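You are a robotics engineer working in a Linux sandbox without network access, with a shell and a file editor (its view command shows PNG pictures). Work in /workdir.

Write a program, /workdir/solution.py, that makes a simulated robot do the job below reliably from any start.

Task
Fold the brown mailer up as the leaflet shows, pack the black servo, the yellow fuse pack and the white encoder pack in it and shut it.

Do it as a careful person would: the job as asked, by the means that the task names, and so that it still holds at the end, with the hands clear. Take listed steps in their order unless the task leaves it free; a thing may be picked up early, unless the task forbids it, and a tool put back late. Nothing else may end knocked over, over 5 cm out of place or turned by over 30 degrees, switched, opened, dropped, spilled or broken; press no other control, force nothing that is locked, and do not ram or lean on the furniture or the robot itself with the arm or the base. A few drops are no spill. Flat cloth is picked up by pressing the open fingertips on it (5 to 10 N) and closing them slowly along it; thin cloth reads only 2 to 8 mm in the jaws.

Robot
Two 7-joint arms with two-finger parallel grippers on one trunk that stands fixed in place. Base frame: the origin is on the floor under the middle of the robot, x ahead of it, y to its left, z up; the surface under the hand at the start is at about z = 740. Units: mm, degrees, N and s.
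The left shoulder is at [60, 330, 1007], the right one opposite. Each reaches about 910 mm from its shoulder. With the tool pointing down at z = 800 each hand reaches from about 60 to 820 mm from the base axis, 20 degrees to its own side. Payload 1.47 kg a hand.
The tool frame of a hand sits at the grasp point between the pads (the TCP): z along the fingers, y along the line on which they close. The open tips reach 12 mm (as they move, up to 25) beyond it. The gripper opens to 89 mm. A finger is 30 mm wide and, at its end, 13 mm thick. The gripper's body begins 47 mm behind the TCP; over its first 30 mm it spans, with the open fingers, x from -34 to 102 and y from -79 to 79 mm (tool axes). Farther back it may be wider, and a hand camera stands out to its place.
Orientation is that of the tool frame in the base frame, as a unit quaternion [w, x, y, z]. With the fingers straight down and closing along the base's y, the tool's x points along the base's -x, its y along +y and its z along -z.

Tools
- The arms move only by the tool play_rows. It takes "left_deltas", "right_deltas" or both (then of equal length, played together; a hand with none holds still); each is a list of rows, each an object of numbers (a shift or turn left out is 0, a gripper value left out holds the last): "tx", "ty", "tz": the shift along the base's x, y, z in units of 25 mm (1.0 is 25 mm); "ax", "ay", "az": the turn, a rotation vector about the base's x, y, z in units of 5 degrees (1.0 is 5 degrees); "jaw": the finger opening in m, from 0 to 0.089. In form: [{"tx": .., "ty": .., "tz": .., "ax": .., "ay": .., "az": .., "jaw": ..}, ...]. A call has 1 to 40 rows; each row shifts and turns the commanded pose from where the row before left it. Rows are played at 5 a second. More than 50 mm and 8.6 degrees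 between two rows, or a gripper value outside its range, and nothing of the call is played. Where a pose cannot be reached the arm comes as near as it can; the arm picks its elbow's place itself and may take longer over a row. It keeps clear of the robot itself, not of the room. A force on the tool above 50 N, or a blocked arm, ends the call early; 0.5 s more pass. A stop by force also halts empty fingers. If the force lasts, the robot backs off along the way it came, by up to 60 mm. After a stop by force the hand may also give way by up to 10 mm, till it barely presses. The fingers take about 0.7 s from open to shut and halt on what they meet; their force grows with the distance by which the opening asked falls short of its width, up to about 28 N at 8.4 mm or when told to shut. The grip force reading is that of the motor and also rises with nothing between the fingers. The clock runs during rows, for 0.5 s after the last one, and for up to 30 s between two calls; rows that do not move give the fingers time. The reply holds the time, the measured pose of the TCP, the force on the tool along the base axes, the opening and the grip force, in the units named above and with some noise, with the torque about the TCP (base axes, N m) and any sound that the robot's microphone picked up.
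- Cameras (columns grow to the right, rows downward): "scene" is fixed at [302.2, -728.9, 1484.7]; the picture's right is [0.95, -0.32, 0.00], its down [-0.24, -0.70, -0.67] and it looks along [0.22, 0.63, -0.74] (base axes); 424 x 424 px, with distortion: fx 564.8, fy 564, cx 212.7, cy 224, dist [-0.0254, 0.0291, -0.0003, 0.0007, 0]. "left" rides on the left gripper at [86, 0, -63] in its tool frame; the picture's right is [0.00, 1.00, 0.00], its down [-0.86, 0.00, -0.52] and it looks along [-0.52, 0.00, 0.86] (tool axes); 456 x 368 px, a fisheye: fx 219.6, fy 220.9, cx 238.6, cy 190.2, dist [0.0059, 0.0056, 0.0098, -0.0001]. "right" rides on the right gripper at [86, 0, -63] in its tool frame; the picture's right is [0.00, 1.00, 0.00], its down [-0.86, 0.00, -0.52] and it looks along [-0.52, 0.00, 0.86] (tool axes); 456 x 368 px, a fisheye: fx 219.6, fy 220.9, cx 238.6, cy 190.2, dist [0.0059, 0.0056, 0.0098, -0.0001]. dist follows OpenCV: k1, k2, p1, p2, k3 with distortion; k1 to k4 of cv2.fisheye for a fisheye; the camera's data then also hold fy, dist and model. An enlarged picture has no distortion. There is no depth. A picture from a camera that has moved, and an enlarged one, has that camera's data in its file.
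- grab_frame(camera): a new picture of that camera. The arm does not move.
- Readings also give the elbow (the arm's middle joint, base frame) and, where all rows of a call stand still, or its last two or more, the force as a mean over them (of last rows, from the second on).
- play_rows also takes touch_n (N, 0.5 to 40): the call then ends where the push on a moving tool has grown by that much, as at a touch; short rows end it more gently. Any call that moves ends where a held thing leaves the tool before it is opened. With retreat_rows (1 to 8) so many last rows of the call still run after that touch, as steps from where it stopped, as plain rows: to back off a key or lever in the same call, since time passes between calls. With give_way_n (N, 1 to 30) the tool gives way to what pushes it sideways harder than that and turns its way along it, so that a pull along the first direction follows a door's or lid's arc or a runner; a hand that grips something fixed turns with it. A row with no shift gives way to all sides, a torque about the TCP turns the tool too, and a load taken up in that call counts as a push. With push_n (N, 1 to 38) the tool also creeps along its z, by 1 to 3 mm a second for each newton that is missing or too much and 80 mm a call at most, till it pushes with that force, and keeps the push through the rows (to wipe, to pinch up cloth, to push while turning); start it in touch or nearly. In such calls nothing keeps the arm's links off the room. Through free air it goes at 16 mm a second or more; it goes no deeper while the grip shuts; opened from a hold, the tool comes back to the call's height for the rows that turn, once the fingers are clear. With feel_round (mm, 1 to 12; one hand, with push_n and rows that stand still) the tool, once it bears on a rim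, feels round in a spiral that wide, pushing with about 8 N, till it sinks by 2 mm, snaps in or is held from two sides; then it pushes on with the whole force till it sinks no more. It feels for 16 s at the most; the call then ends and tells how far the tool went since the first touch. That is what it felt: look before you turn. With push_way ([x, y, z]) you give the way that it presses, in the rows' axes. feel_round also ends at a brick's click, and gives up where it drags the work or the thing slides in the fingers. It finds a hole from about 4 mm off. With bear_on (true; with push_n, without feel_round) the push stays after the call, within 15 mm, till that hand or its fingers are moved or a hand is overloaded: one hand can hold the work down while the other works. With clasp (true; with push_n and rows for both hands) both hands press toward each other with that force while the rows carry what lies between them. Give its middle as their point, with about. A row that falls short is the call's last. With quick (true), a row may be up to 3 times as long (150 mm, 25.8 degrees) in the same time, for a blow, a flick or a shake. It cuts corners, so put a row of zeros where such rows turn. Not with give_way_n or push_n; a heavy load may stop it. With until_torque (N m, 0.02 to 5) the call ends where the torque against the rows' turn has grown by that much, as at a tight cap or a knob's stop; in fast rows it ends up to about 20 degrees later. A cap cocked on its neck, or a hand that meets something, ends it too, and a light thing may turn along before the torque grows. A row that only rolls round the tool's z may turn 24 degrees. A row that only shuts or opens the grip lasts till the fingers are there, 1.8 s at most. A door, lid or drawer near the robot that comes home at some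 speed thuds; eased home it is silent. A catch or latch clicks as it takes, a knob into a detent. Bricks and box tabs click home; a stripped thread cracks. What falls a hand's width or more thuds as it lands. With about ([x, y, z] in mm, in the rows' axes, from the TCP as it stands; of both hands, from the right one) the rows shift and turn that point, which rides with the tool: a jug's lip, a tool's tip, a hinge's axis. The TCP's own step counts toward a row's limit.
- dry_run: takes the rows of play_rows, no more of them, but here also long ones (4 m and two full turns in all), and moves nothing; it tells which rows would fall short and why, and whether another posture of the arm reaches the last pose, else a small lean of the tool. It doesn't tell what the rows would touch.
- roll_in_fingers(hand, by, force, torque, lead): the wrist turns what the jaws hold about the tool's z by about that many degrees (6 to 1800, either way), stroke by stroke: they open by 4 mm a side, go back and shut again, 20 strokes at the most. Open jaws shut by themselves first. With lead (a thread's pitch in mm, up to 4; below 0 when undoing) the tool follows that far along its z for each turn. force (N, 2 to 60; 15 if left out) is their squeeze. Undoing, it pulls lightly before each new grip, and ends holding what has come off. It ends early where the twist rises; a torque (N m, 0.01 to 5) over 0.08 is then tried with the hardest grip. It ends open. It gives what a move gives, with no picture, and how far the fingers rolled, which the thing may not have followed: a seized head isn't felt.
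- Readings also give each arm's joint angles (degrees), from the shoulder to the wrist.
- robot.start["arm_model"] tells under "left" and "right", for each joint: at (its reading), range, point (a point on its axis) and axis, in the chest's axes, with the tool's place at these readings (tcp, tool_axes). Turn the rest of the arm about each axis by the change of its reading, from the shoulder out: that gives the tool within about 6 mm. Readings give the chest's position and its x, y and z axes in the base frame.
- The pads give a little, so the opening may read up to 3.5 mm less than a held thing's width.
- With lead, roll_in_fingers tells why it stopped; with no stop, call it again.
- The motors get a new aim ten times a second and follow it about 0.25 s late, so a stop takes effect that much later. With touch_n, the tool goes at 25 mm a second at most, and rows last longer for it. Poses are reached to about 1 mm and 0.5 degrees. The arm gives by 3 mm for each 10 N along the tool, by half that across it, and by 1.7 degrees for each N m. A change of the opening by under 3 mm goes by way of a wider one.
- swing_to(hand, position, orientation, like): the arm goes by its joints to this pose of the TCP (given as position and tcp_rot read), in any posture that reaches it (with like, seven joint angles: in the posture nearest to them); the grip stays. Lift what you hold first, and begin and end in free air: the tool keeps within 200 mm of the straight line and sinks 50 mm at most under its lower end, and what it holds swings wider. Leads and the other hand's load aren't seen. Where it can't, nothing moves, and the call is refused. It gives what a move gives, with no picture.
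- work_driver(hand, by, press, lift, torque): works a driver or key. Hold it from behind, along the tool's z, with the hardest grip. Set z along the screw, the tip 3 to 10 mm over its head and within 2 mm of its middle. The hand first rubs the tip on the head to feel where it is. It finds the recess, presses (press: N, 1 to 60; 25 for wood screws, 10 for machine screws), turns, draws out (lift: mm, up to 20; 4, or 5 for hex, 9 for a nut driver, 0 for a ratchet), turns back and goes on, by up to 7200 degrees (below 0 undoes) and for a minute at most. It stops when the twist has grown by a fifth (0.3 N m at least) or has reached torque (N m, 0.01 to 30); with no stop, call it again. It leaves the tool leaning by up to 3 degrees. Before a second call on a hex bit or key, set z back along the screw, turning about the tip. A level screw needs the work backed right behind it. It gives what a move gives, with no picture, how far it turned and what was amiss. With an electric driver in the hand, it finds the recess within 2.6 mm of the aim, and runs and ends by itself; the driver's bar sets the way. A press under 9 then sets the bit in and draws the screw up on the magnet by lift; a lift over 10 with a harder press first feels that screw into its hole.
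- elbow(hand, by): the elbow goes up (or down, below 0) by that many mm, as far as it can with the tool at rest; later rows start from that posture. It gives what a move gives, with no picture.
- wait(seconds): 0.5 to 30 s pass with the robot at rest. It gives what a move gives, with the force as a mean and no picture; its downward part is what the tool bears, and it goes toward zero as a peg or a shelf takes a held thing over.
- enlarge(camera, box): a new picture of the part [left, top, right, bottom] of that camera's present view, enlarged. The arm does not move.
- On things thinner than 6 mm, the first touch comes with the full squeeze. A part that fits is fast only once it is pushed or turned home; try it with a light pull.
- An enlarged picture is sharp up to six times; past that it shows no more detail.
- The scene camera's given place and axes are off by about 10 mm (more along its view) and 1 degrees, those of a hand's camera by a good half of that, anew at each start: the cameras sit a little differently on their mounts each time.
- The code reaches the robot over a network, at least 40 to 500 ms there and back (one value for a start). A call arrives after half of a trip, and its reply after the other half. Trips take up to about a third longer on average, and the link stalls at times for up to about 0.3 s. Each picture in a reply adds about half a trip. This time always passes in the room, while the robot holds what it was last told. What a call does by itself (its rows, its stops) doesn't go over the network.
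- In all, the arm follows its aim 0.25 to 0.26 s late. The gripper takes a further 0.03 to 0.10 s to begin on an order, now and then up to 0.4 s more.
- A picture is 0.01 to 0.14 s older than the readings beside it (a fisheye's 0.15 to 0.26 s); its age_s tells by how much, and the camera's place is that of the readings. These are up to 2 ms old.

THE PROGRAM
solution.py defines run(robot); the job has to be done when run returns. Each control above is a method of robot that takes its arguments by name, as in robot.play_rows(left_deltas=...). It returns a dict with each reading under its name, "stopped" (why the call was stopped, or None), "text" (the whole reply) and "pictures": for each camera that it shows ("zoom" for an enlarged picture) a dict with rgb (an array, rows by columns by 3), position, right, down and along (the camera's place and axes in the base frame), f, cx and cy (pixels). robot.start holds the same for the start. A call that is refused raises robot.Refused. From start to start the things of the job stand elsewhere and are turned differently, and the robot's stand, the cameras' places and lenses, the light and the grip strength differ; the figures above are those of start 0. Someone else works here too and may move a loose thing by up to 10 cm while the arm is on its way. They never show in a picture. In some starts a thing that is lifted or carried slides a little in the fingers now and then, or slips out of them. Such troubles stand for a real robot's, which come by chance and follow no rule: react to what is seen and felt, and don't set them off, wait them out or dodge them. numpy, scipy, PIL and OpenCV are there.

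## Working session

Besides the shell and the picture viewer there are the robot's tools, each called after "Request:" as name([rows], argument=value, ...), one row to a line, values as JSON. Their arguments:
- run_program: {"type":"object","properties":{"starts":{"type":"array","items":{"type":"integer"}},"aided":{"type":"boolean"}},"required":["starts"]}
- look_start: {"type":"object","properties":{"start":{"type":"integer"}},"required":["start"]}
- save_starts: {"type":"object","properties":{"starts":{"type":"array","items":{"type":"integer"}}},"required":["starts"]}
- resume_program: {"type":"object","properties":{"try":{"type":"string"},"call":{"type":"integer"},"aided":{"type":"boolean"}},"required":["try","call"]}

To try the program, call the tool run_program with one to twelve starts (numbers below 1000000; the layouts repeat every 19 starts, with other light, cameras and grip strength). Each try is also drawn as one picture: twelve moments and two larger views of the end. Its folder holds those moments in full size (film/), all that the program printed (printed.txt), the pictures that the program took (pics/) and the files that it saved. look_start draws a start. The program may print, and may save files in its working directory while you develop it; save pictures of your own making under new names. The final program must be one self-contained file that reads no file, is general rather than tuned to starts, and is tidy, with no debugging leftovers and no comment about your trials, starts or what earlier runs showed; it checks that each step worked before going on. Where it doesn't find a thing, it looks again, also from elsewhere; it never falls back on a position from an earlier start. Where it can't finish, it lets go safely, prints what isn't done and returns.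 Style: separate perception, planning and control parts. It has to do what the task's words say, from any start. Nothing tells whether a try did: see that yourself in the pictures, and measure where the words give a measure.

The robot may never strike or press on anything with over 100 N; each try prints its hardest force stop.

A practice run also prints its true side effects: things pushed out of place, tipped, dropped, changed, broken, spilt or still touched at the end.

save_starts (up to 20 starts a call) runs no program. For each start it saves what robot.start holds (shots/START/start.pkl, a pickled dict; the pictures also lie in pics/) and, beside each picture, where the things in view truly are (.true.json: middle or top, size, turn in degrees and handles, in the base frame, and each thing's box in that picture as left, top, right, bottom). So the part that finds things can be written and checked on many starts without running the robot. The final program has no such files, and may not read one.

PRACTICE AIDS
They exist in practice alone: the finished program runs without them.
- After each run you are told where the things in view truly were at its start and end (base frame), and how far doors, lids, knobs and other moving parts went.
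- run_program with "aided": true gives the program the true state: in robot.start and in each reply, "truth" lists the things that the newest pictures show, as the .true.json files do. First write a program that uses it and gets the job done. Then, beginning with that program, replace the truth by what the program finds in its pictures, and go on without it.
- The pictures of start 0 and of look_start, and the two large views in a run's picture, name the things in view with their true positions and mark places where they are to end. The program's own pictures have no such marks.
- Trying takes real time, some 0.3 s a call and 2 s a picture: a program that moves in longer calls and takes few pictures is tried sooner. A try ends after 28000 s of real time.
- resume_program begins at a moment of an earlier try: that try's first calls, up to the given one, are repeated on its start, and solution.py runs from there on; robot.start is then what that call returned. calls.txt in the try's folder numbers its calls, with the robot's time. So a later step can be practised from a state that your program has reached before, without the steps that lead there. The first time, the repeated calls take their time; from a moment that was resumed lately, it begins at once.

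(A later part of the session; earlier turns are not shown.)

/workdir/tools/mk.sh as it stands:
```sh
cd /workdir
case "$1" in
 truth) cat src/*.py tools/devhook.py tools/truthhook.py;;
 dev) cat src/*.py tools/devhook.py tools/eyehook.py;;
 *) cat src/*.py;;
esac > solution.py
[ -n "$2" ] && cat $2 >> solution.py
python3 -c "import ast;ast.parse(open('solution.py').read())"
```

```bash
cd /workdir && ls && ls src old tools && grep -n "allowed_gap" src/*.py && wc -l src/*.py solution.py
```

```text
old
pics
runs
shots
solution.py
src
start0
tmp
tools
old:
s1.py
s2.py
s3.py
s4.py
s5.py
s6.py
solution_064.py
solution_068.py
src_054
src_056
src_058
src_061
src_064
src_066
src_068
src_1712

src:
10_geometry.py
20_perception.py
30_planning.py
40_control.py
50_job.py

tools:
a_cands.py
b_cands.py
cache.pkl
chk.py
devhook.py
ds.py
ed.py
errs.py
eyehook.py
faults.py
last.sh
lib0.py
lib1.py
mk.sh
mkcache.py
mock.py
mont.py
plain.py
rect.py
scan.py
sect.sh
shutlog.py
standup.py
state.py
summ.py
t_cands.py
t_ear.py
t_inbox.py
t_things.py
t_track.py
t_track2.py
truthhook.py
src/50_job.py:644:        allowed_gap = 7 if lid_gap(self.box) < AJAR else 3
src/50_job.py:655:        if lid_gap(self.box) < allowed_gap:
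   316 src/10_geometry.py
   559 src/20_perception.py
   391 src/30_planning.py
   173 src/40_control.py
   662 src/50_job.py
  2097 solution.py
  4198 total
```

```bash
cd /workdir && cat src/50_job.py
```

```text
class Job:
    """Carries the job out step by step, and looks at the result of each."""

    ATTEMPTS = 5

    def __init__(self, robot):
        self.arms = Arms(robot)
        self.eyes = Eyes(robot, self.arms)
        self.box = self.places = None
        self.things, self.done, self.pressed_home = {}, set(), set()
        self.to_open, self.picked_at, self.stage = {}, {}, {}

    def steps(self):
        """What is to be done, how, and how to tell that it is."""
        def at_least(angle, *creases):
            return lambda: all(self.box[crease] >= angle for crease in creases)

        def noted(what):
            return lambda: what in self.done

        steps = [("find the mailer and the things", self.survey, (), noted("survey")),
                 ("make room for the blank", self.make_room, (), noted("room")),
                 ("crease the back wall", self.crease_back, (), at_least(17, "back wall")),
                 ("raise the front wall", self.raise_front, (), at_least(75, "front wall")),
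                 ("raise the back wall", self.raise_back, (), at_least(52, "back wall"))]
        steps += [(f"fold the {hand} ears in", self.fold_ears, (hand,),
                   at_least(72, f"{hand} front ear", f"{hand} back ear")) for hand in HANDS[::-1]]
        steps += [(f"roll the {hand} side in", self.roll_side, (hand,), noted(hand)) for hand in HANDS]
        steps += [(f"pack the {name}", self.pack, (name,), noted(name)) for name in SLOTS]
        steps += [(f"fold the {hand} lid wing in", self.fold_wing, (hand,),
                   at_least(80, f"{hand} lid wing")) for hand in HANDS]
        return steps + [("bend the tuck flap", self.bend_tuck, (), at_least(30, "tuck flap")),
                        ("shut the lid", self.shut, (), noted("shut"))]

    def carry_out(self):
        steps = self.steps()
        for index, (what, action, arguments, is_done) in enumerate(steps):
            try:
                self.insist(what, action, arguments, is_done)
            except Unfinished as reason:
                self.let_go()
                print(f"Stopped: {reason}. Not done: " + "; ".join(step[0] for step in steps[index:]))
                return
        print("The mailer is folded, packed and shut.")

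    def insist(self, what, action, arguments, is_done):
        for attempt in range(self.ATTEMPTS):
            try:
                if attempt and "survey" in self.done:
                    self.take_stock()
                if not is_done():
                    action(*arguments, attempt)
            except (Setback, self.arms.robot.Refused) as reason:
                print(f"Setback while trying to {what}: {reason}")
                self.let_go()
                continue
            if is_done():
                return
            print(f"The attempt to {what} didn't take.")
        raise Unfinished(f"couldn't {what}")

    # ---- Moves in the mailer's frame

    def go(self, hand, *poses, **options):
        return self.arms.follow(hand, [self.box.to_base(pose) for pose in poses], **options)

    def clear_way(self, hand, pose):
        """Goals that take a hand to a base-frame pose, over the mailer if need be."""
        start = self.arms.aim[hand].opened(None)
        ways = [[pose]] + [[at_least_high(start, height), at_least_high(pose, height), pose]
                           for height in (170, 230, 290)]
        if self.box is None:
            return ways[0]
        return max(ways, key=lambda way: min(clearance(self.arms.route(hand, way), self.box), 20) // 4)

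    def withdraw(self, hand, heading=30):
        """Takes a hand out to its side, where it turns and the arm is straightened."""
        rest = rest_pose(hand, heading)
        old = max(self.arms.heading[hand], least_heading(hand, rest.p) + 5)
        self.arms.travel({hand: self.clear_way(hand, rest_pose(hand, old))})
        self.arms.swing(hand, rest)

    def bring(self, poses):
        """Brings hands to base-frame poses in free air."""
        for hand, pose in poses.items():
            heading = wound(hand, pose)
            if (abs(heading - self.arms.heading[hand]) > 75 or self.arms.is_twisted(hand)
                    and np.linalg.norm(pose.p - self.arms.aim[hand].p) > 60):
                self.withdraw(hand, max(heading, 30))
        self.arms.travel({hand: self.clear_way(hand, pose) for hand, pose in poses.items()})

    def come(self, poses):
        self.bring({hand: self.box.to_base(pose) for hand, pose in poses.items()})

    def look(self, *loose):
        self.box = self.eyes.track(self.box, loose)

    def take_stock(self):
        """Looks at the mailer afresh, from high above."""
        self.bring({hand: overview_pose(hand, self.box["x"] - 110) for hand in HANDS})
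        if self.box["tuck flap"] > 30:
            self.look("lid")
        elif self.box["left front ear"] > 70:
            self.look("back wall", *[hand for hand in HANDS if hand not in self.done])
        else:
            self.look("rocked", "back wall", "front wall")

    def approach(self, plan, *loose, leeway=15, move=None):
        """Brings hands to the poses that the plan gives, until the mailer is seen to stay put."""
        for _ in range(3):
            before = self.box
            (move or self.come)(plan())
            self.look(*loose)
            if self.box.near(before, leeway, leeway / 2):
                return
        raise Setback("the mailer doesn't stay where it was seen")

    def expect(self, changes):
        self.box = self.box.but(changes)

    def press(self, hand, pose, newtons):
        self.arms.touch_down(hand, self.box.to_base(pose))
        self.arms.bear_down(hand, newtons)
        self.expect({"rocked": 0})

    def lift_off(self, hand, height):
        self.arms.set_aim(hand, self.arms.pose(hand))
        self.arms.shift(hand, 0, 0, height)

    def pinch(self, hand, pose, gap, thickness=CARD):
        self.go(hand, pose.opened(gap), step=18)
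        self.to_open[hand] = gap
        self.arms.grip(hand, 0, still=2)
        if self.arms.width(hand) > thickness + 3:
            raise Setback(f"the {hand} hand holds more than it should")

    def release(self, hand, distance=80):
        self.arms.set_aim(hand, self.arms.pose(hand))
        self.arms.grip(hand, self.to_open[hand])
        del self.to_open[hand]
        self.arms.follow(hand, [self.arms.aim[hand].backed(distance)])

    def slide_to(self, hand, place):
        """Slides the box, by the wall that the hand holds, to the given place."""
        goal = self.box.but({key: place[key] for key in ("x", "y", "yaw")})
        held = self.arms.aim[hand].turned(goal.axes @ self.box.axes.T, self.box.origin)
        self.arms.follow(hand, [held.moved(goal.origin - self.box.origin).opened(None)],
                         step=12, degrees=3)
        self.box = goal

    def let_go(self):
        """Puts back what is carried, opens what is pinched and takes both hands clear."""
        for hand in HANDS:
            try:
                self.arms.set_aim(hand, self.arms.pose(hand))
                if hand in self.picked_at:
                    self.put_back(hand)
                elif hand in self.to_open:
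                    self.release(hand, 110)
                elif self.arms.aim[hand].p[2] < TABLE_Z + 260:
                    self.arms.follow(hand, [self.arms.aim[hand].backed(70).opened(None)], step=20)
                self.arms.shift(hand, 0, 0, 30)
            except (Setback, self.arms.robot.Refused) as reason:
                print(f"The {hand} hand isn't clear: {reason}")

    # ---- Finding things and making room

    def survey(self, attempt):
        for hand in HANDS:
            self.arms.swing(hand, rest_pose(hand))
        self.bring({hand: overview_pose(hand, 400 + 40 * attempt) for hand in HANDS})
        views = self.eyes.views(HANDS)
        self.box = self.eyes.find_blank(views)
        for hand in HANDS[::-1]:
            self.arms.travel({OTHER[hand]: [rest_pose(OTHER[hand])], hand: [survey_pose(hand, self.box)]})
            views += self.eyes.views([hand])
        self.box = self.eyes.calibrate(views, self.box)
        for name in BODIES:
            self.place(name, self.eyes.find_thing(name, views, self.box), self.box.origin)
        self.done.add("survey")

    def make_room(self, attempt):
        def blocking():
            return [thing.name for thing in self.things.values()
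                    if in_the_way(thing.x, thing.y, self.places.swept)]

        self.places = choose_places(self.box, self.eyes.table, self.things.values())
        for name in blocking()[::-1 if attempt % 2 else 1]:
            self.park(name)
        if not blocking():
            self.done.add("room")

    def drag_to_edge(self):
        """Drags the blank under the fingertips of both hands; the strokes allow for their slip."""
        place, follows, stroke = self.places.at_edge, 0.87, None

        def pose(hand, share, height=0):
            return drag_pose(hand, self.box.toward(place, share)).moved(0, 0, height)

        def distance_to(box):
            return max(np.linalg.norm(drag_pose(hand, box).p - pose(hand, 0).p) for hand in HANDS)

        for _ in range(9):
            self.approach(lambda: {hand: pose(hand, 0, 140) for hand in HANDS}, "rocked",
                          leeway=30, move=self.bring)
            if self.box.near(place, 5, 3, sideways=15):
                return
            if stroke:
                follows = (follows + np.clip(distance_to(before) / stroke, 0.25, 0.95)) / 2
            before, length = self.box, distance_to(place)
            slip = min(length * (1 / follows - 1) / 2 + 3, 28) / length
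            stroke = length * (1 + 2 * slip)
            self.arms.travel({hand: [pose(hand, -slip, 45)] for hand in HANDS})
            for hand in HANDS:
                self.arms.touch_down(hand, pose(hand, -slip))
            touch = {hand: self.arms.aim[hand].p[2] - pose(hand, 0).p[2] for hand in HANDS}
            shares = [-slip, *np.linspace(-slip, 1 + slip, int(stroke / 10) + 3), 1 + slip]
            if self.arms.play({hand: [pose(hand, share, touch[hand] - 8) for share in shares]
                               for hand in HANDS}, touch_n=30):
                stroke = None
            self.arms.travel({hand: [self.arms.aim[hand].moved(0, 0, 43)] for hand in HANDS})
            self.expect({**place, "rocked": 0})
        raise Setback("the blank doesn't follow the hands")

    def stand_by_at_edge(self, hold):
        """The blank overhangs, the right hand is over the place where it will hold it."""
        def overhangs():
            return self.box.near(self.places.at_edge, 7, 5, sideways=25)

        for _ in range(3):
            if not overhangs():
                self.drag_to_edge()
            self.come({"left": watch_pose("left").moved(-30, 20, -30)})
            self.approach(lambda: {"right": hold.moved(0, 0, 90)}, "rocked")
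            if overhangs():
                return
        raise Setback("the blank doesn't stay at the table's edge")

    # ---- Front and back wall

    def slip_under(self, hand, pose):
        self.come({hand: pose.moved(-5, 0, 0).backed(60)})
        self.go(hand, pose.moved(-5, 0, 0), pose.moved(-1, 0, 0), step=15)

    def crease_back(self, attempt):
        """Bends the back wall's crease a little, so that a finger will go under the lid."""
        self.stand_by_at_edge(back_wall_press("right"))
        self.press("right", back_wall_press("right"), 22)
        start, peak = lift_pose("left", 0), 72 + 4 * attempt
        self.slip_under("left", start)
        self.go("left", *sweep(lambda a: lift_pose("left", a), 0, peak), step=20, still=3)
        self.go("left", *sweep(lambda a: lift_pose("left", a), peak, 35, peak, 25), step=30, still=3)
        self.go("left", lift_pose("left", 25).moved(-30, 0, 0), lift_pose("left", 25).moved(-40, 0, 90))
        self.lift_off("right", 90)
        self.expect({"back wall": 26})
        self.come({"left": watch_pose("left").moved(-30, 20, -30)})
        self.look("back wall", "rocked")

    def raise_front(self, attempt):
        hand = "left"
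        self.stand_by_at_edge(base_press("right"))
        self.press("right", base_press("right"), 17)

        def pose(angle):
            return front_wall_pose(hand, self.box, angle)

        first, peak = max(0, self.box["front wall"] - 18), 153
        self.slip_under(hand, pose(first))
        self.go(hand, *sweep(pose, first, 130), step=15)
        self.go(hand, *sweep(pose, 130, peak), step=2.5, still=3)
        self.arms.wait(5 + 3 * attempt)
        self.go(hand, *sweep(pose, peak, 66), step=15)
        self.go(hand, pose(66).moved(-20, 0, 80))
        self.lift_off("right", 90)
        self.expect({"front wall": 86, "left front ear": -12, "right front ear": -12})
        self.come({hand: watch_pose(hand)})
        self.look("front wall", "rocked")

    def hold_front(self, hand):
        self.pinch(hand, front_pinch(hand, self.box), 40)
        self.expect({"front wall": 88, "rocked": 0})
        self.go(hand, front_pinch(hand, self.box).moved(0, 0, -1), step=15, still=2)

    def raise_back(self, attempt):
        hand, hold = "right", flap_press("left")

        def pose(angle):
            return back_wall_pose(hand, self.box, angle)

        def first():
            return self.box["back wall"] - 8

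        if not self.box.near(self.places.at_back, 25, 8):
            self.withdraw(hand, 270)
            self.approach(lambda: {"left": front_pinch("left", self.box).backed(75).opened(40)}, "rocked")
            self.hold_front("left")
            self.slide_to("left", self.places.at_back)
            self.release("left")
        self.approach(lambda: {"left": hold.moved(0, 0, 130),
                               hand: pose(first()).backed(60).moved(0, 0, 50)}, "back wall", "rocked")
        self.press("left", hold, 16)
        self.go(hand, pose(first()).backed(60), pose(first()))
        self.go(hand, *sweep(pose, first(), 90), step=25, still=2)
        self.go(hand, *sweep(pose, 90, 136 + 3 * attempt), step=25, still=20)
        self.go(hand, *sweep(pose, 136, 62), step=30)
        self.go(hand, pose(62).backed(70))
        self.lift_off("left", 110)
        self.expect({"back wall": 69})
        self.withdraw(hand, 270)
        self.look("back wall")

    # ---- Ears and sides

    def fold_ears(self, hand, attempt):
        holder, s = OTHER[hand], SIDE[hand]

        def stand_off():
            return ear_pose(hand, self.box, "back", 0).moved(14, 85 * s, 105)

        self.approach(lambda: {holder: front_pinch(holder, self.box).backed(75).opened(40),
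                               hand: stand_off()}, "back wall")
        self.hold_front(holder)
        if not self.box.near(self.places.at_work, 20, 6):
            self.withdraw(hand, 90)
            self.slide_to(holder, self.places.at_work)
        self.approach(lambda: {hand: stand_off()}, "back wall")
        for end, toward_edge in (("back", ramp(self.box["back wall"], [64, 74], [19, 14])), ("front", -14)):
< truncated lines 330-339 >
... start.moved(0, 55 * s, 45) if end == "back" else start.moved(0, 0, 60), step=25)
            if self.go(hand, start, step=8, touch_n=15):
                raise Setback(f"a finger met something beside the {name}")
            self.go(hand, *sweep(pose, first, 168 if end == "back" else 165), step=12, still=15)
            self.go(hand, *sweep(pose, 165, 70), step=15)
            self.go(hand, pose(70).moved(-15 if end == "back" else 0, 30 * s, 65), step=25)
            self.expect({name: 92})
        self.release(holder)
        self.expect({"front wall": 86})
        self.come({hand: stand_off()})
        self.look(f"{hand} front ear", f"{hand} back ear", "back wall")

    def hold_lid(self, holder):
        self.pinch(holder, lid_pinch(holder, self.box), 50)

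    def roll_side(self, hand, attempt):
        """A side is done if it stands by itself; with no click heard, it is pressed home once more."""
        holder, s = OTHER[hand], SIDE[hand]
        is_rolled = self.box[f"{hand} inner wall"] > 30
        cage = caging_poses(hand, is_rolled and self.box[f"{hand} outer wall"] < 75)

        def stand_off():
            if is_rolled:
                return cage[0].backed(90)
            return flap_pose(hand, self.box, 19).backed(130).moved(0, 18 * s, 0)

        self.approach(lambda: {holder: lid_pinch(holder, self.box).backed(80).opened(50),
                               hand: stand_off()}, "back wall")
        self.hold_lid(holder)
        self.go(holder, *sweep(lambda a: lid_pinch(holder, self.box.but({"back wall": a})),
                               self.box["back wall"], 89), step=12, still=3)
        self.expect({"back wall": 89})
        self.look()
        if not is_rolled:
            self.roll_flap(hand)
        self.lock_side(hand, cage)
        self.release(holder, 90)
        self.expect({**side_angles(hand, "standing"), "back wall": 86,
                     f"{hand} front ear": 89.5, f"{hand} back ear": 89.5})
        self.come({hand: watch_pose(hand)})
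        self.look(hand, "back wall")
        if self.box[f"{hand} outer wall"] > 80:
            if self.arms.clicks or hand in self.pressed_home:
                self.done.add(hand)
            self.pressed_home.add(hand)
            self.arms.clicks = 0

    def roll_flap(self, hand):
        """The hand that holds the lid tilts the box, and the other gets under the flap and rolls it."""
        holder, s = OTHER[hand], SIDE[hand]
        level = self.arms.aim[holder]
        far_edge = self.box.origin + self.box.axes @ Y * -88 * s

        def flap(angle):
            return flap_pose(hand, self.box, angle)

        def tilt(*angles):
            self.arms.follow(holder, [level.turned(turn(self.box.axes @ X * s, angle), far_edge)
                                      for angle in angles], still=2)

        tilt(4.5, 9)
        self.go(hand, flap(19).moved(0, 18 * s, 0).backed(90), flap(19).moved(0, 8 * s, 0))
        self.go(hand, flap(31), step=8, still=1)
        tilt(4.5, 0)
        self.go(hand, *sweep(flap, 31, 90), step=15, still=2)
        self.go(hand, roll_pose(hand, self.box, -15), step=8)
        self.go(hand, *sweep(lambda a: roll_pose(hand, self.box, a), -15, 85), step=10, still=2)

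    def lock_side(self, hand, cage):
        """Swings the inner wall home and presses its tabs into their slots."""
        self.to_open[hand] = 80
        *closing, shut = closing_poses(hand)
        self.go(hand, *cage, step=6)
        for pose, step in zip(closing, (6, 4, 4, 4)):
            self.go(hand, pose, step=step)
        self.go(hand, shut.opened(0), still=3)
        self.arms.grip(hand, self.to_open.pop(hand), still=2)
        self.arms.shift(hand, 0, 0, 115)
        self.arms.grip(hand, 0)
        top = wall_top_press(hand)
        self.go(hand, top.moved(0, 0, 10), step=20, still=2)
        self.go(hand, top.moved(0, 0, -12), step=2, touch_n=14)
        self.lift_off(hand, 80)

    # ---- Packing

    def hand_for(self, spot):
        return "left" if spot[1] > self.box["y"] else "right"

    def neighbours(self, name):
        return [thing for thing in self.things.values() if thing.name not in self.done | {name}]

    def lane(self, hand, pose):
        """A pose like the given one and level with it, but well to the side of the box."""
        u = self.box.from_base(pose.p)[0]
        point = self.box.origin + self.box.axes @ [min(u, 200), 270 * SIDE[hand], 150]
        more = max(0, least_heading(hand, point) + 5 - wound(hand, pose))
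        return Pose(point, turn(Z, more * SIDE[hand]) @ pose.R, None)

    def glance(self, hand, name):
        return self.eyes.find_thing(name, self.eyes.views([hand]), self.box, self.things.get(name))

    def look_for(self, name, spot, height):
        """Looks at a spot of the table from above; gives the thing if it is to be seen there."""
        hand = self.hand_for(spot)
        pose = sighting_pose(hand, spot, height)
        self.bring({OTHER[hand]: rest_pose(OTHER[hand])})
        self.arms.travel({hand: self.clear_way(hand, self.lane(hand, self.arms.aim[hand]))})
        if self.arms.is_twisted(hand):
            self.withdraw(hand)
        self.arms.travel({hand: [self.lane(hand, pose)]})
        self.arms.travel({hand: self.clear_way(hand, pose)})
        return self.glance(hand, name)

    def search_table(self, name, last_seen):
        """Looks over the whole table, beginning where the thing was last seen."""
        spots = search_spots(self.box, self.eyes.table)
        for spot in sorted(spots, key=lambda spot: np.linalg.norm(spot - last_seen)):
            thing = self.look_for(name, spot, 210)
            if thing:
                return thing
        return None

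    def place(self, name, thing, last_seen):
        """Notes where a thing has been seen; if it hasn't, it is searched for."""
        thing = thing or self.search_table(name, last_seen)
        if thing is None:
            raise Setback(f"the {name} isn't to be seen")
        self.things[name] = thing

    def sight(self, name):
        """Looks at a thing from close above, and tells which hand is to take it."""
        for _ in range(4):
            spot = self.things[name].foot
            thing = self.look_for(name, spot, 150)
            self.place(name, thing, spot)
            if thing and np.linalg.norm(thing.foot - spot) < 60:
                return self.hand_for(spot)
        raise Setback(f"the {name} doesn't stay where it was seen")

    def pick(self, hand, name, choices):
        """Takes the thing with the first of the grasps that is free and in reach, if any is."""
        for _ in range(4):
            thing = self.things[name]
            for grasp in sorted(choices(thing), key=lambda g: wound(hand, g.pose) > 200):
                pose = grasp.pose.opened(min(grasp.width + 24, 85))
                way = [pose.backed(75), pose]
                if (0 < wound(hand, way[0]) - least_heading(hand, way[0].p) < 330
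                        and clearance(self.arms.route(hand, way), self.box, self.neighbours(name)) > 6
                        and self.arms.reaches(hand, way)):
                    break
            else:
                return None
            self.arms.travel({hand: way[:1]})
            seen = self.glance(hand, name)
            if seen is None:
                raise Setback(f"the {name} is no longer where it was seen")
            self.things[name] = seen
            if (np.linalg.norm(seen.foot - thing.foot) < 12 and abs(wrap(seen.yaw - thing.yaw, 180)) < 9
                    and np.allclose(seen.size, thing.size, atol=5)):
                break
        else:
            raise Setback(f"the {name} doesn't stay where it was seen")
        pose = pose.moved(seen.foot - thing.foot)
        self.arms.follow(hand, [pose.backed(45)])
        if self.arms.follow(hand, [pose], step=5, touch_n=6):
            raise Setback(f"a finger met something beside the {name}")
        self.picked_at[hand] = pose
        self.arms.grip(hand, 0, still=2)
        self.check_held(hand, name, grasp)
        return grasp

    def check_held(self, hand, name, grasp):
        if not grasp.width - 9 < self.arms.width(hand) < grasp.width + 7:
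            raise Setback(f"the {name} isn't in the fingers")

    def lower(self, hand, pose):
        """Lowers what a hand carries until it rests, and lets go of it."""
        pose = pose.opened(None)
        self.arms.follow(hand, [pose.backed(4), pose.moved(0, 0, -3)], step=5, touch_n=3, carrying=True)
        if self.arms.aim[hand].p[2] > pose.p[2] + 30:
            raise Setback("what the hand carries has met something too soon")
        self.arms.grip(hand, self.arms.width(hand) + 9)
        del self.picked_at[hand]
        self.arms.follow(hand, [self.arms.aim[hand].backed(95)], step=20)

    def carry(self, hand, name, grasp, way, pose):
        self.arms.shift(hand, 0, 0, 85, step=20, carrying=True)
        self.arms.travel({hand: [goal.opened(None) for goal in way + [pose.backed(85)]]}, carrying=True)
        self.check_held(hand, name, grasp)
        self.lower(hand, pose)

    def put_back(self, hand):
        """Returns what a hand carries to where it was taken from."""
        pose = self.picked_at[hand].opened(None)
        if self.arms.width(hand) < 10:
            del self.picked_at[hand]
            self.arms.follow(hand, [self.arms.aim[hand].backed(70).opened(None)], step=20)
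            return
        if np.linalg.norm(self.arms.aim[hand].p - pose.p) > 20:
            self.arms.follow(hand, [self.arms.aim[hand].backed(50).opened(None)], step=20)
            self.arms.travel({hand: self.clear_way(hand, pose.backed(70))})
        self.lower(hand, pose)

    def park(self, name):
        """Puts a thing at a free and handy place on the table."""
        hand = self.sight(name)
        spots = parking_spots(hand, self.things[name], self.neighbours(name), self.places, self.eyes.table)
        if not spots:
            raise Setback(f"there is no free place for the {name}")
        ways = (False,) if name == "black servo" else (False, True)
        grasp = self.pick(hand, name, lambda thing: [
            grasp for leans in ((0,), (18, -18), (35, -35)) for lengthwise in ways
            for grasp in grasps(hand, thing, lengthwise, leans)])
        if grasp is None:
            raise Setback(f"the {name} can't be reached")
        pose = parking_pose(hand, name, spots[0], grasp)
        self.carry(hand, name, grasp, [], pose)
        self.things[name] = self.things[name].carried(grasp.pose, pose)
        self.place(name, self.glance(hand, name), pose.p)

    def is_in_box(self, name, *hands):
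        self.come({hand: inspection_pose(hand) for hand in hands})
        self.look()
        return self.eyes.is_packed(name, self.box)

    def pack(self, name, attempt):
        slot = SLOTS[name]
        if (name in self.stage and self.is_in_box(name, *HANDS)
                or self.stage.get(name) == "set in" and not self.search_table(name, self.box.origin)):
            self.done.add(name)
            return
        for other in self.neighbours(name):
            if attempt and np.linalg.norm(other.foot - self.things[name].foot) < 85:
                self.park(other.name)
        for _ in range(2):
            hand = self.sight(name)
            grasp = self.pick(hand, name, lambda thing: grasps(
                hand, thing, slot.lengthwise, (slot.lean, slot.lean + 10)))
            if grasp is not None:
                break
            self.park(name)
        else:
            raise Setback(f"the {name} can't be reached")
        pose = self.box.to_base(slot_pose(hand, slot, grasp))
        way = [self.lane(hand, self.arms.aim[hand]), self.lane(hand, pose.backed(85))]
        self.stage[name] = "lifted"
        self.carry(hand, name, grasp, way, pose)
        self.stage[name] = "set in"
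        if self.is_in_box(name, hand):
            self.done.add(name)

    # ---- The lid

    def fold_wing(self, hand, attempt):
        holder, name = OTHER[hand], f"{hand} lid wing"

        def pose(angle):
            return wing_pose(hand, self.box, angle)

        def start():
            return pose(max(0, self.box[name] - 15)).moved(16, 0, 0)

        self.approach(lambda: {holder: lid_pinch(holder, self.box).backed(80).opened(50),
                               hand: start().backed(80)}, "back wall")
        self.hold_lid(holder)
        self.look()
        self.go(hand, start(), step=20)
        self.go(hand, *sweep(pose, max(0, self.box[name] - 15), 165), step=12, still=15)
        self.go(hand, *sweep(pose, 165, 70), step=15)
        self.go(hand, pose(70).backed(70))
        self.release(holder, 90)
        self.expect({name: 92})
        self.look(name)

    def bend_tuck(self, attempt):
        hand, holder = "right", "left"
        self.approach(lambda: {holder: side_pinch(holder, self.box).backed(70).opened(32),
                               hand: tuck_pinch(hand, self.box).backed(90).opened(40)}, "back wall")
        self.pinch(holder, side_pinch(holder, self.box), 32, 10)
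        self.arms.shift(holder, 0, 0, -1)
        self.look()
        self.pinch(hand, tuck_pinch(hand, self.box), 40)
        rest = self.box["lid"]

        def pose(angle):
            return tuck_pinch(hand, self.box.but({"lid": rest - 0.07 * angle, "tuck flap": angle}))

        self.go(hand, *sweep(pose, self.box["tuck flap"], 102 + 3 * attempt), step=15, still=12)
        self.go(hand, *sweep(pose, 102, 48), step=15, still=1)
        self.release(hand, 60)
        self.release(holder, 70)
        self.expect({"tuck flap": 47, "back wall": 84})
        self.withdraw(holder)
        self.look("tuck flap", "back wall")

    def shut(self, attempt):
        """A small gap may be the pictures' error; it passes only after the lid is pressed once more."""
        hand, holder, hold = "right", "left", side_press("left")

        def stand_off():
            return shutting_strokes(hand, self.box)[0][0][0].backed(45)

        loose = ["lid"] * (lid_gap(self.box) < HALF_OPEN) + ["tuck flap"] * (lid_gap(self.box) > AJAR)
        self.approach(lambda: {holder: hold.moved(10, 45, 95), hand: stand_off()}, *loose)
        allowed_gap = 7 if lid_gap(self.box) < AJAR else 3
        self.go(holder, hold.moved(0, 8, 25))
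        self.press(holder, hold, 13)
        for poses, step in shutting_strokes(hand, self.box):
            self.go(hand, *poses, step=step, still=2)
        self.arms.wait(9 + 5 * attempt)
        self.lift_off(hand, 80)
        self.lift_off(holder, 60)
        self.expect({"lid": 177 - self.box["back wall"], "tuck flap": 88})
        self.come({side: watch_pose(side) for side in HANDS})
        self.look("lid")
        if lid_gap(self.box) < allowed_gap:
            self.done.add("shut")
        elif lid_gap(self.box) > AJAR:
            self.expect({"tuck flap": 45})


def run(robot):
    Job(robot).carry_out()
```

```bash
cd /workdir && grep -n "AJAR\|HALF_OPEN" src/*.py && sed -i 's/allowed_gap = 7 if/allowed_gap = 8 if/' src/50_job.py && sh tools/mk.sh && awk 'length>112' solution.py; python3 -c "import ast;ast.parse(open('solution.py').read())" && cp solution.py old/solution_071.py && rm -rf old/src_071 && cp -r src old/src_071 && cat src/30_planning.py
```

```text
src/30_planning.py:209:AJAR, HALF_OPEN = 32, 70
src/30_planning.py:278:    if lid_gap(box) < AJAR:
src/30_planning.py:281:    if lid_gap(box) > HALF_OPEN:
src/50_job.py:642:        loose = ["lid"] * (lid_gap(self.box) < HALF_OPEN) + ["tuck flap"] * (lid_gap(self.box) > AJAR)
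src/50_job.py:644:        allowed_gap = 7 if lid_gap(self.box) < AJAR else 3
src/50_job.py:657:        elif lid_gap(self.box) > AJAR:


# =============================================================================================
# Planning: hand poses, in the mailer's frame unless said otherwise
# =============================================================================================

def sweep(pose_at, *angles):
    """Poses along a fold, through the given angles in turn."""
    return [pose_at(a) for first, last in zip(angles, angles[1:])
            for a in np.linspace(first, last, int(abs(last - first) / 8) + 2)[1:]]


def at_least_high(pose, height):
    """In the base frame: the pose, raised to a height over the table if it is lower."""
    return pose.moved(0, 0, max(0, TABLE_Z + height - pose.p[2]))


def overview_pose(hand, x):
    """In the base frame: high over the hand's half of the table."""
    return Pose(np.array([max(x, 360), 170 * SIDE[hand], 1010.0]), hand_axes(hand), 89)


def rest_pose(hand, heading=30):
    """In the base frame: high ahead of the shoulder, where the arm is free to turn."""
    return Pose(np.array([440, 310 * SIDE[hand], 980.0]), hand_axes(hand, heading), None)


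def survey_pose(hand, box):
    """In the base frame: over the blank, looking to the hand's own side."""
    return Pose(box.origin + [20, 90 * SIDE[hand], 185], hand_axes(hand, 90), 89)


def sighting_pose(hand, spot, height=150):
    """In the base frame: the camera looks at a spot of the table from the shoulder's side."""
    way = from_shoulder(hand, spot)
    point = spot - way * max(0, 1 - 660 / np.linalg.norm(way)) + Z * height
    return Pose(point, hand_axes(hand, max(0, least_heading(hand, point) + 8)), 89)


def search_spots(box, table):
    """Spots on both sides of the mailer, from above which the whole table can be seen."""
    return [np.array([x, box["y"] + y, TABLE_Z]) for x in (max(table.edge + 80, 370), table.edge + 290)
            for y in (250, 420, -250, -480)]


def watch_pose(hand):
    return Pose(np.array([-70, 130 * SIDE[hand], 190.0]), hand_axes(hand, ahead=-10), 0)


def inspection_pose(hand):
    return Pose(np.array([5, 125 * SIDE[hand], 190.0]), hand_axes(hand), 0)


# ---- Pressing the blank onto the table

def drag_pose(hand, box):
    """In the base frame: the fingertips are on the hand's side flap."""
    return tips_at(box.origin + box.axes @ [0, 130 * SIDE[hand], CARD], hand_axes(hand, 28))


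def back_wall_press(hand):
    return touching([98, 15 * SIDE[hand], CARD], hand_axes(hand, 180, 5, 15), -Z)


def base_press(hand):
    return touching([46, 15 * SIDE[hand], CARD], hand_axes(hand, 180, 12), -Z, 50)


def flap_press(hand):
    return touching([0, 200 * SIDE[hand], CARD], hand_axes(hand, 270, 0, 20), -Z, 70)


# ---- Front and back wall

def under_edge(hand, edge, outward, jaw):
    """A finger on whose side the front edge rests; it stays steep while low, beside the stand."""
    R = hand_axes(hand, 0, ramp(edge[2], [0, 40], [-20, -32]), outward)
    return touching(edge + R[:, 2] * ramp(edge[2], [0, 40], [19, 14]), R, X, jaw)


def lift_pose(hand, angle):
    """Lifts the front edge so that the blank bends at the back wall's crease."""
    edge = np.array([56 - 175 * cos(angle), 25 * SIDE[hand], 175 * sin(angle)])
    return under_edge(hand, edge, ramp(angle, [0, 70], [0, 10]), 40)


def front_wall_pose(hand, box, angle):
    box, v = box.but({"front wall": angle}), 25 * SIDE[hand]
    outward = ramp(angle, [0, 110], [5, 20])
    if angle < 58:
        return under_edge(hand, box.spot("front wall", -119, v)[0], outward, 0)
    point, axes = box.spot("front wall", -107, v)
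    R = hand_axes(hand, 0, ramp(angle, [60, 120], [-30, -23]), outward)
    return touching(point, R, axes[:, 2])


def back_wall_pose(hand, box, angle):
    """Hooks under the tuck flap from the side, then pushes it on over the base."""
    box, s, R = box.but({"back wall": angle}), SIDE[hand], hand_axes(hand, 270, 0, 45)
    if angle >= 90:
        point, axes = box.spot("tuck flap", 251, 50 * s)
        return touching(point, R, axes[:, 2])
    point, axes = box.spot("tuck flap", 251, 72 * s)
    way = unit(np.cross(axes[:, 0], R[:, 2]))
    return touching(point + R[:, 2] * 30, R, way * np.sign(way @ axes[:, 2]))


# ---- Pinches that hold the box

def front_pinch(hand, box):
    point, axes = box.spot("front wall", -83, 45 * SIDE[hand], CARD / 2)
    pose = tips_at(point, axes @ frame([1, -SIDE[hand] * tan(22), 0], Y * SIDE[hand]))
    return pose.turned(box.rock, HEEL)


def corner_pinch(hand, box, panel, u, v):
    """Takes a panel that stands up slantwise, over its upper corner."""
    s = SIDE[hand]
    point, axes = box.spot(panel, u, v * s, CARD / 2)
    return tips_at(point, axes @ frame([-1, -s, 0], [1, -s, 0]))


def lid_pinch(hand, box):
    return corner_pinch(hand, box, "lid", 215, 41)


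def tuck_pinch(hand, box):
    return corner_pinch(hand, box, "tuck flap", 259, 38)


def side_pinch(hand, box):
    return tips_at([-18, 84.7 * SIDE[hand], 40], hand_axes(hand, 0, -30))


# ---- Ears and wings

def ear_pose(hand, box, end, angle):
    """The back wall yields while its ear is pushed, so there the hand leans well clear of the lid wing."""
    name, wall = f"{hand} {end} ear", box["back wall"]
    if end == "back":
        keys, wall = [0, 35, 65, 100, 165], ramp(angle, [0, 20, 95, 150], [wall, 76, 78, wall])
        tilts = [86, 88, 53, 32, 35], [-8, -44, -42, -27, -20], [44, 33, 33, 22, 15]
        u = ramp(angle, keys, [89, 77, 79, 80, 80])
    else:
        keys, u = [0, 90, 165], -80
        tilts = [90, 50, 35], [-12, -8, 0], [15, 15, 15]
    point, axes = box.but({name: angle, "back wall": wall}).spot(name, u, 125 * SIDE[hand])
    return touching(point, hand_axes(hand, *(ramp(angle, keys, t) for t in tilts)), axes[:, 2])


def wing_pose(hand, box, angle):
    name, s, swing = f"{hand} lid wing", SIDE[hand], ramp(angle, [0, 90, 165], [-5, 25, 48])
    R = frame([cos(35) * sin(swing), -s * cos(35) * cos(swing), -sin(35)], Z)
    point, axes = box.but({name: angle}).spot(name, 182, 117 * s)
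    return touching(point, R, axes[:, 2])


# ---- Side walls

def flap_pose(hand, box, angle):
    """Raises a side flap as a whole, a finger under its end."""
    s, keys, name = SIDE[hand], [15, 60, 90], f"{hand} inner wall"
    R = hand_axes(hand, *(ramp(angle, keys, t) for t in ([70, 40, 12], [0, -8, -14], [30, 28, 3])))
    box, u = box.but({f"{hand} outer wall": angle}), ramp(angle, keys, [-25, -20, -12])
    if angle >= 60:
        point, axes = box.spot(name, u, 200 * s)
        return touching(point, R, axes[:, 2])
    way = unit(np.cross(X, R[:, 2]))
    return touching(box.spot(name, u, 222.5 * s)[0] + R[:, 2] * 22, R, way * np.sign(way[2]))


def roll_pose(hand, box, angle):
    """The inner finger of the open hand pushes the inner wall over."""
    name = f"{hand} inner wall"
    box = box.but({f"{hand} outer wall": 91, f"{hand} wall top": angle / 2, name: angle / 2})
    point = box.spot(name, 0, 200 * SIDE[hand])[0] + [0, 36.5 * SIDE[hand], 2]
    return tips_at(point, hand_axes(hand, ramp(angle, [0, 60], [12, 0]), -14), 60)


def straddle(hand, inner, outer, ahead):
    """The hand astride a side, its fingertips ending at two points given by v and z."""
    (v, z), (across, rise) = np.add(inner, outer) / 2, np.subtract(outer, inner)
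    R = hand_axes(hand, 0, ahead, np.degrees(np.arctan2(-rise, across)))
    return tips_at([0, v * SIDE[hand], z], R, np.hypot(across, rise))


def caging_poses(hand, sprung):
    """Gets a rolled side between the fingers; one that has sprung outward is raised on the way."""
    tips = [((37.3, 60.2), (100, 60.2))]
    if sprung:
        tips = [((100, 70), (152, 40)), ((72, 73), (118, 50)), ((44, 66), (92, 56))]
    return [straddle(hand, inner, outer, -14) for inner, outer in tips]


def closing_poses(hand):
    """The hand comes down astride the side and closes, so that the inner wall swings home."""
    return [straddle(hand, (inner, z), (90, z), ahead) for inner, z, ahead in (
        (44.4, 42.2, -14), (50.1, 24.8, -10), (57.9, 15.6, -10), (70.8, 16.1, -10), (79.7, 15.6, -10))]


def wall_top_press(hand):
    return touching([-5, 83 * SIDE[hand], 68], hand_axes(hand, 0, -10), -Z)


# ---- The lid

TUCK_IN = 111
ROOF = 36
AJAR, HALF_OPEN = 32, 70


def astride(hand, front, back):
    """The open hand whose fingertips' inner edges end at two points of the plane v = 0."""
    span = back - front
    R = frame(np.cross(span, -Y), -SIDE[hand] * Y)
    return tips_at((front + back) / 2 + Y * 15 * SIDE[hand], R, np.linalg.norm(span))


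def lid_points(box, lid, tuck):
    """Where the fingers bear on the tuck flap and on the lid."""
    box = box.but({"lid": lid, "tuck flap": tuck})
    return box.spot("tuck flap", 267, 0)[0], box.spot("lid", 191, 0)[0]


def tuck_push(hand, box, lid, tuck):
    front = lid_points(box, lid, tuck)[0] + X * ramp(lid + tuck, [88, 96], [6.5, 0])
    return astride(hand, front, front + X * ramp(tuck, [92, TUCK_IN], [62, 48]))


def side_press(hand):
    """The fingertips' edge lies nearly level across a side wall, out of the lid wing's way."""
    return touching([36, 81.5 * SIDE[hand], 74.5], hand_axes(hand, 278, 31, 27), -Y * SIDE[hand])


def bending_poses(hand, box):
    """One finger bends the tuck flap in, till flap and lid stand like a roof between the fingers."""
    lid, tuck, keys = box["lid"] + 1, box["tuck flap"], [0, 16, 60, 90]
    lids, tucks = [lid, lid, lid + (ROOF - lid) / 4, ROOF], [tuck - 16, tuck, 90, TUCK_IN]
    return [tuck_push(hand, box, ramp(k, keys, lids), ramp(k, keys, tucks)) for k in np.linspace(0, 90, 16)]


def buckling_poses(hand, box, leant):
    """Makes that roof of a lid that is half open, by pushing the flap's edge toward the lid's hinge."""
    def below_edge(state):
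        return state.spot("tuck flap", 286, 0)[0] - Z * 8

    bent = leant.but({"lid": ROOF, "tuck flap": 127})
    start, middle = below_edge(box) - X * 8, below_edge(leant.but({"lid": 39, "tuck flap": 100}))
    return [astride(hand, start, start + [87, 0, 11]), astride(hand, middle, middle + [87, 0, 6]),
            astride(hand, below_edge(bent), bent.spot("lid", 164, 0)[0] + X * 2),
            astride(hand, *lid_points(leant, ROOF, TUCK_IN))]


def lowering_poses(hand, box):
    """Lowers that roof till the tuck flap's edge is inside the front wall."""
    lids = np.linspace(ROOF, 159 - box["back wall"], 8)
    return [astride(hand, *lid_points(box, lid, TUCK_IN)) for lid in lids]


def pressing_poses(hand, box):
    """The lid goes deeper while the front finger leaves the tuck flap; then it is pressed home."""
    def back(level):
        return lid_points(box, level - box["back wall"], TUCK_IN)[1]

    front, free = lid_points(box, 159 - box["back wall"], TUCK_IN)[0], np.array([-68, 0, 80.0])
    leaving = [astride(hand, front + (free - front) * k, back(level))
               for k, level in ((0.05, 163), (0.3, 166), (0.65, 167), (1, 167))]
    return leaving + [astride(hand, np.array([-68, 0, back(level)[2]]), back(level))
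                      for level in (171, 176, 181.5)]


def lid_gap(box):
    return 180 - box["lid"] - box["back wall"]


def shutting_strokes(hand, box):
    """Poses, each lot with its rows' length, that shut a lid which is ajar, upright or half open."""
    if lid_gap(box) < AJAR:
        press = pressing_poses(hand, box)
        return [([press[3].backed(35)], 40), (press[3:4], 15), (press[4:], 3)]
    if lid_gap(box) > HALF_OPEN:
        leant, roof = box, bending_poses(hand, box)
    else:
        leant = box.but({"back wall": 84})
        roof = buckling_poses(hand, box, leant)
    lower, press = lowering_poses(hand, leant), pressing_poses(hand, leant)
    return [(roof[:1], 40), (roof[1:], 8), (lower, 8), (press[:4], 6), (press[4:], 3)]


# ---- Packing

Slot = namedtuple("Slot", "u v lengthwise lean")
SLOTS = {"black servo": Slot(3, -38, False, 8), "yellow fuse pack": Slot(27, 28, True, 15),
         "white encoder pack": Slot(-20, 28, True, 0)}
Grasp = namedtuple("Grasp", "pose lengthwise width lean height")


def grasps(hand, thing, lengthwise, leans):
    """Grasps from above, in the base frame; the wrist leans toward the camera's side."""
    width = thing.size[0 if lengthwise else 1]
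    for lean in leans:
        height = max(5.0, thing.size[2] - 25) + 15 * abs(sin(lean))
        for half_turn in (0, 180):
            yaw = wrap(thing.yaw + 90 * lengthwise, 180) + half_turn
            R = turn(Z, yaw) @ hand_axes(hand, 0, -lean)
            yield Grasp(tips_at(thing.foot + Z * height, R, width), lengthwise, width, lean, height)


def parking_pose(hand, name, spot, grasp):
    """In the base frame: sets a thing down so turned that it is easily taken for packing."""
    heading = 30 if grasp.lengthwise == SLOTS[name].lengthwise else 120
    R = turn(Z, heading * SIDE[hand]) @ hand_axes(hand, 0, -grasp.lean)
    return tips_at([*spot, TABLE_Z + grasp.height], R, grasp.width)


def slot_pose(hand, slot, grasp):
    """Sets a thing down on its inner edge, so that the finger's link clears the side wall."""
    tilt = 11 * np.sign(slot.v)
    point = [slot.u, slot.v, CARD + grasp.height + grasp.width / 2 * abs(sin(tilt))]
    return tips_at(point, turn(X, tilt) @ hand_axes(hand, 0, -grasp.lean), grasp.width)


def clearance(poses, box, things=()):
    """How near a hand at these base-frame poses comes to the mailer's raised parts and to things."""
    points = np.vstack([PANEL_POINTS[name] @ R.T + t for name, (R, t) in box.placed().items()]
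                       + [thing.rim for thing in things])
    points, least = points[points[:, 2] > TABLE_Z + 5], np.inf
    for pose in poses:
        low, high = hand_blocks(89 if pose.jaw is None else pose.jaw)
        local = ((points - pose.p) @ pose.R)[:, None]
        outside = np.maximum(0, np.maximum(low - local, local - high))
        least = np.linalg.norm(outside, axis=2).min(initial=least)
    return least


# ---- Where the mailer is worked on

OVERHANG = 24
HANDY_X = 470
FLAT = np.vstack(list(PANEL_POINTS.values()))
ELBOW_ROOM = np.array([(u, v, 0) for s in (1, -1) for u, v in
                       [(u, 250 * s) for u in (-50, -25, 0, 25)] + [(60, 200 * s)]
                       + [(u, v * s) for u in (20, 100) for v in (120, 170)]], float)
HOOK_ROOM = np.array([(250, -v, 0) for v in range(80, 240, 30)], float)


def on_table(box, points):
    return (points @ box.axes.T + box.origin)[:, :2]


def swept_points(start, at_edge, at_back, at_work):
    """Points of the table over which the blank or a low hand will pass."""
    swept = [on_table(at_back, HOOK_ROOM), on_table(at_work, ELBOW_ROOM)]
    for first, last, points in ((start, at_edge, FLAT), (at_edge, at_back, FLAT),
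                                (at_back, at_work, FLAT[FLAT[:, 0] < 60])):
        swept += [on_table(first.toward(last, share), points) for share in np.linspace(0, 1, 8)]
    return np.vstack(swept)


def in_the_way(x, y, swept, margin=48):
    return np.hypot(*(swept - [x, y]).T).min() < margin


Places = namedtuple("Places", "at_edge at_back at_work swept")


def choose_places(start, table, things):
    """Where the front wall is raised, where the back wall, and where the box is finished."""
    plans = []
    for y_edge, y in itertools.product(range(-100, 41, 20), range(-40, 41, 20)):
        edge, far = table.edge_at(y_edge), table.far
        if y_edge > ramp(edge, [230, 380], [-70, 45]) or y_edge < ramp(edge, [280, 380], [-100, -40]):
            continue
        at_edge = Mailer(x=edge + 119 - OVERHANG, y=y_edge, yaw=table.edge_yaw)
        at_work = Mailer(x=max(min(HANDY_X, far - 230), edge + 80), y=y, yaw=0)
        at_back = at_work.but({"x": max(min(at_work["x"], far - 305), at_edge["x"])})
        swept = swept_points(start, at_edge, at_back, at_work)
        blocking = sum(in_the_way(thing.x, thing.y, swept) for thing in things)
        plans.append((blocking * 100 + abs(y + 10) + abs(y - y_edge) / 2, len(plans),
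                      Places(at_edge, at_back, at_work, swept)))
    return min(plans)[2]


def parking_spots(hand, thing, others, places, table):
    """Free places on the hand's side of the table, the handiest first."""
    handy = places.at_work.origin[:2] + [90, 300 * SIDE[hand]]
    spots = [handy + shift for shift in itertools.product(range(-200, 121, 20), range(-120, 161, 20))]
    spots = [spot for spot in spots if not in_the_way(*spot, places.swept, 65) and table.holds(spot, 50)
             and all(np.hypot(*(spot - other.foot[:2])) > 105 for other in others)]
    return sorted(spots, key=lambda spot: np.hypot(*(spot - handy))
                  + 0.3 * np.hypot(*(spot - thing.foot[:2])))
```

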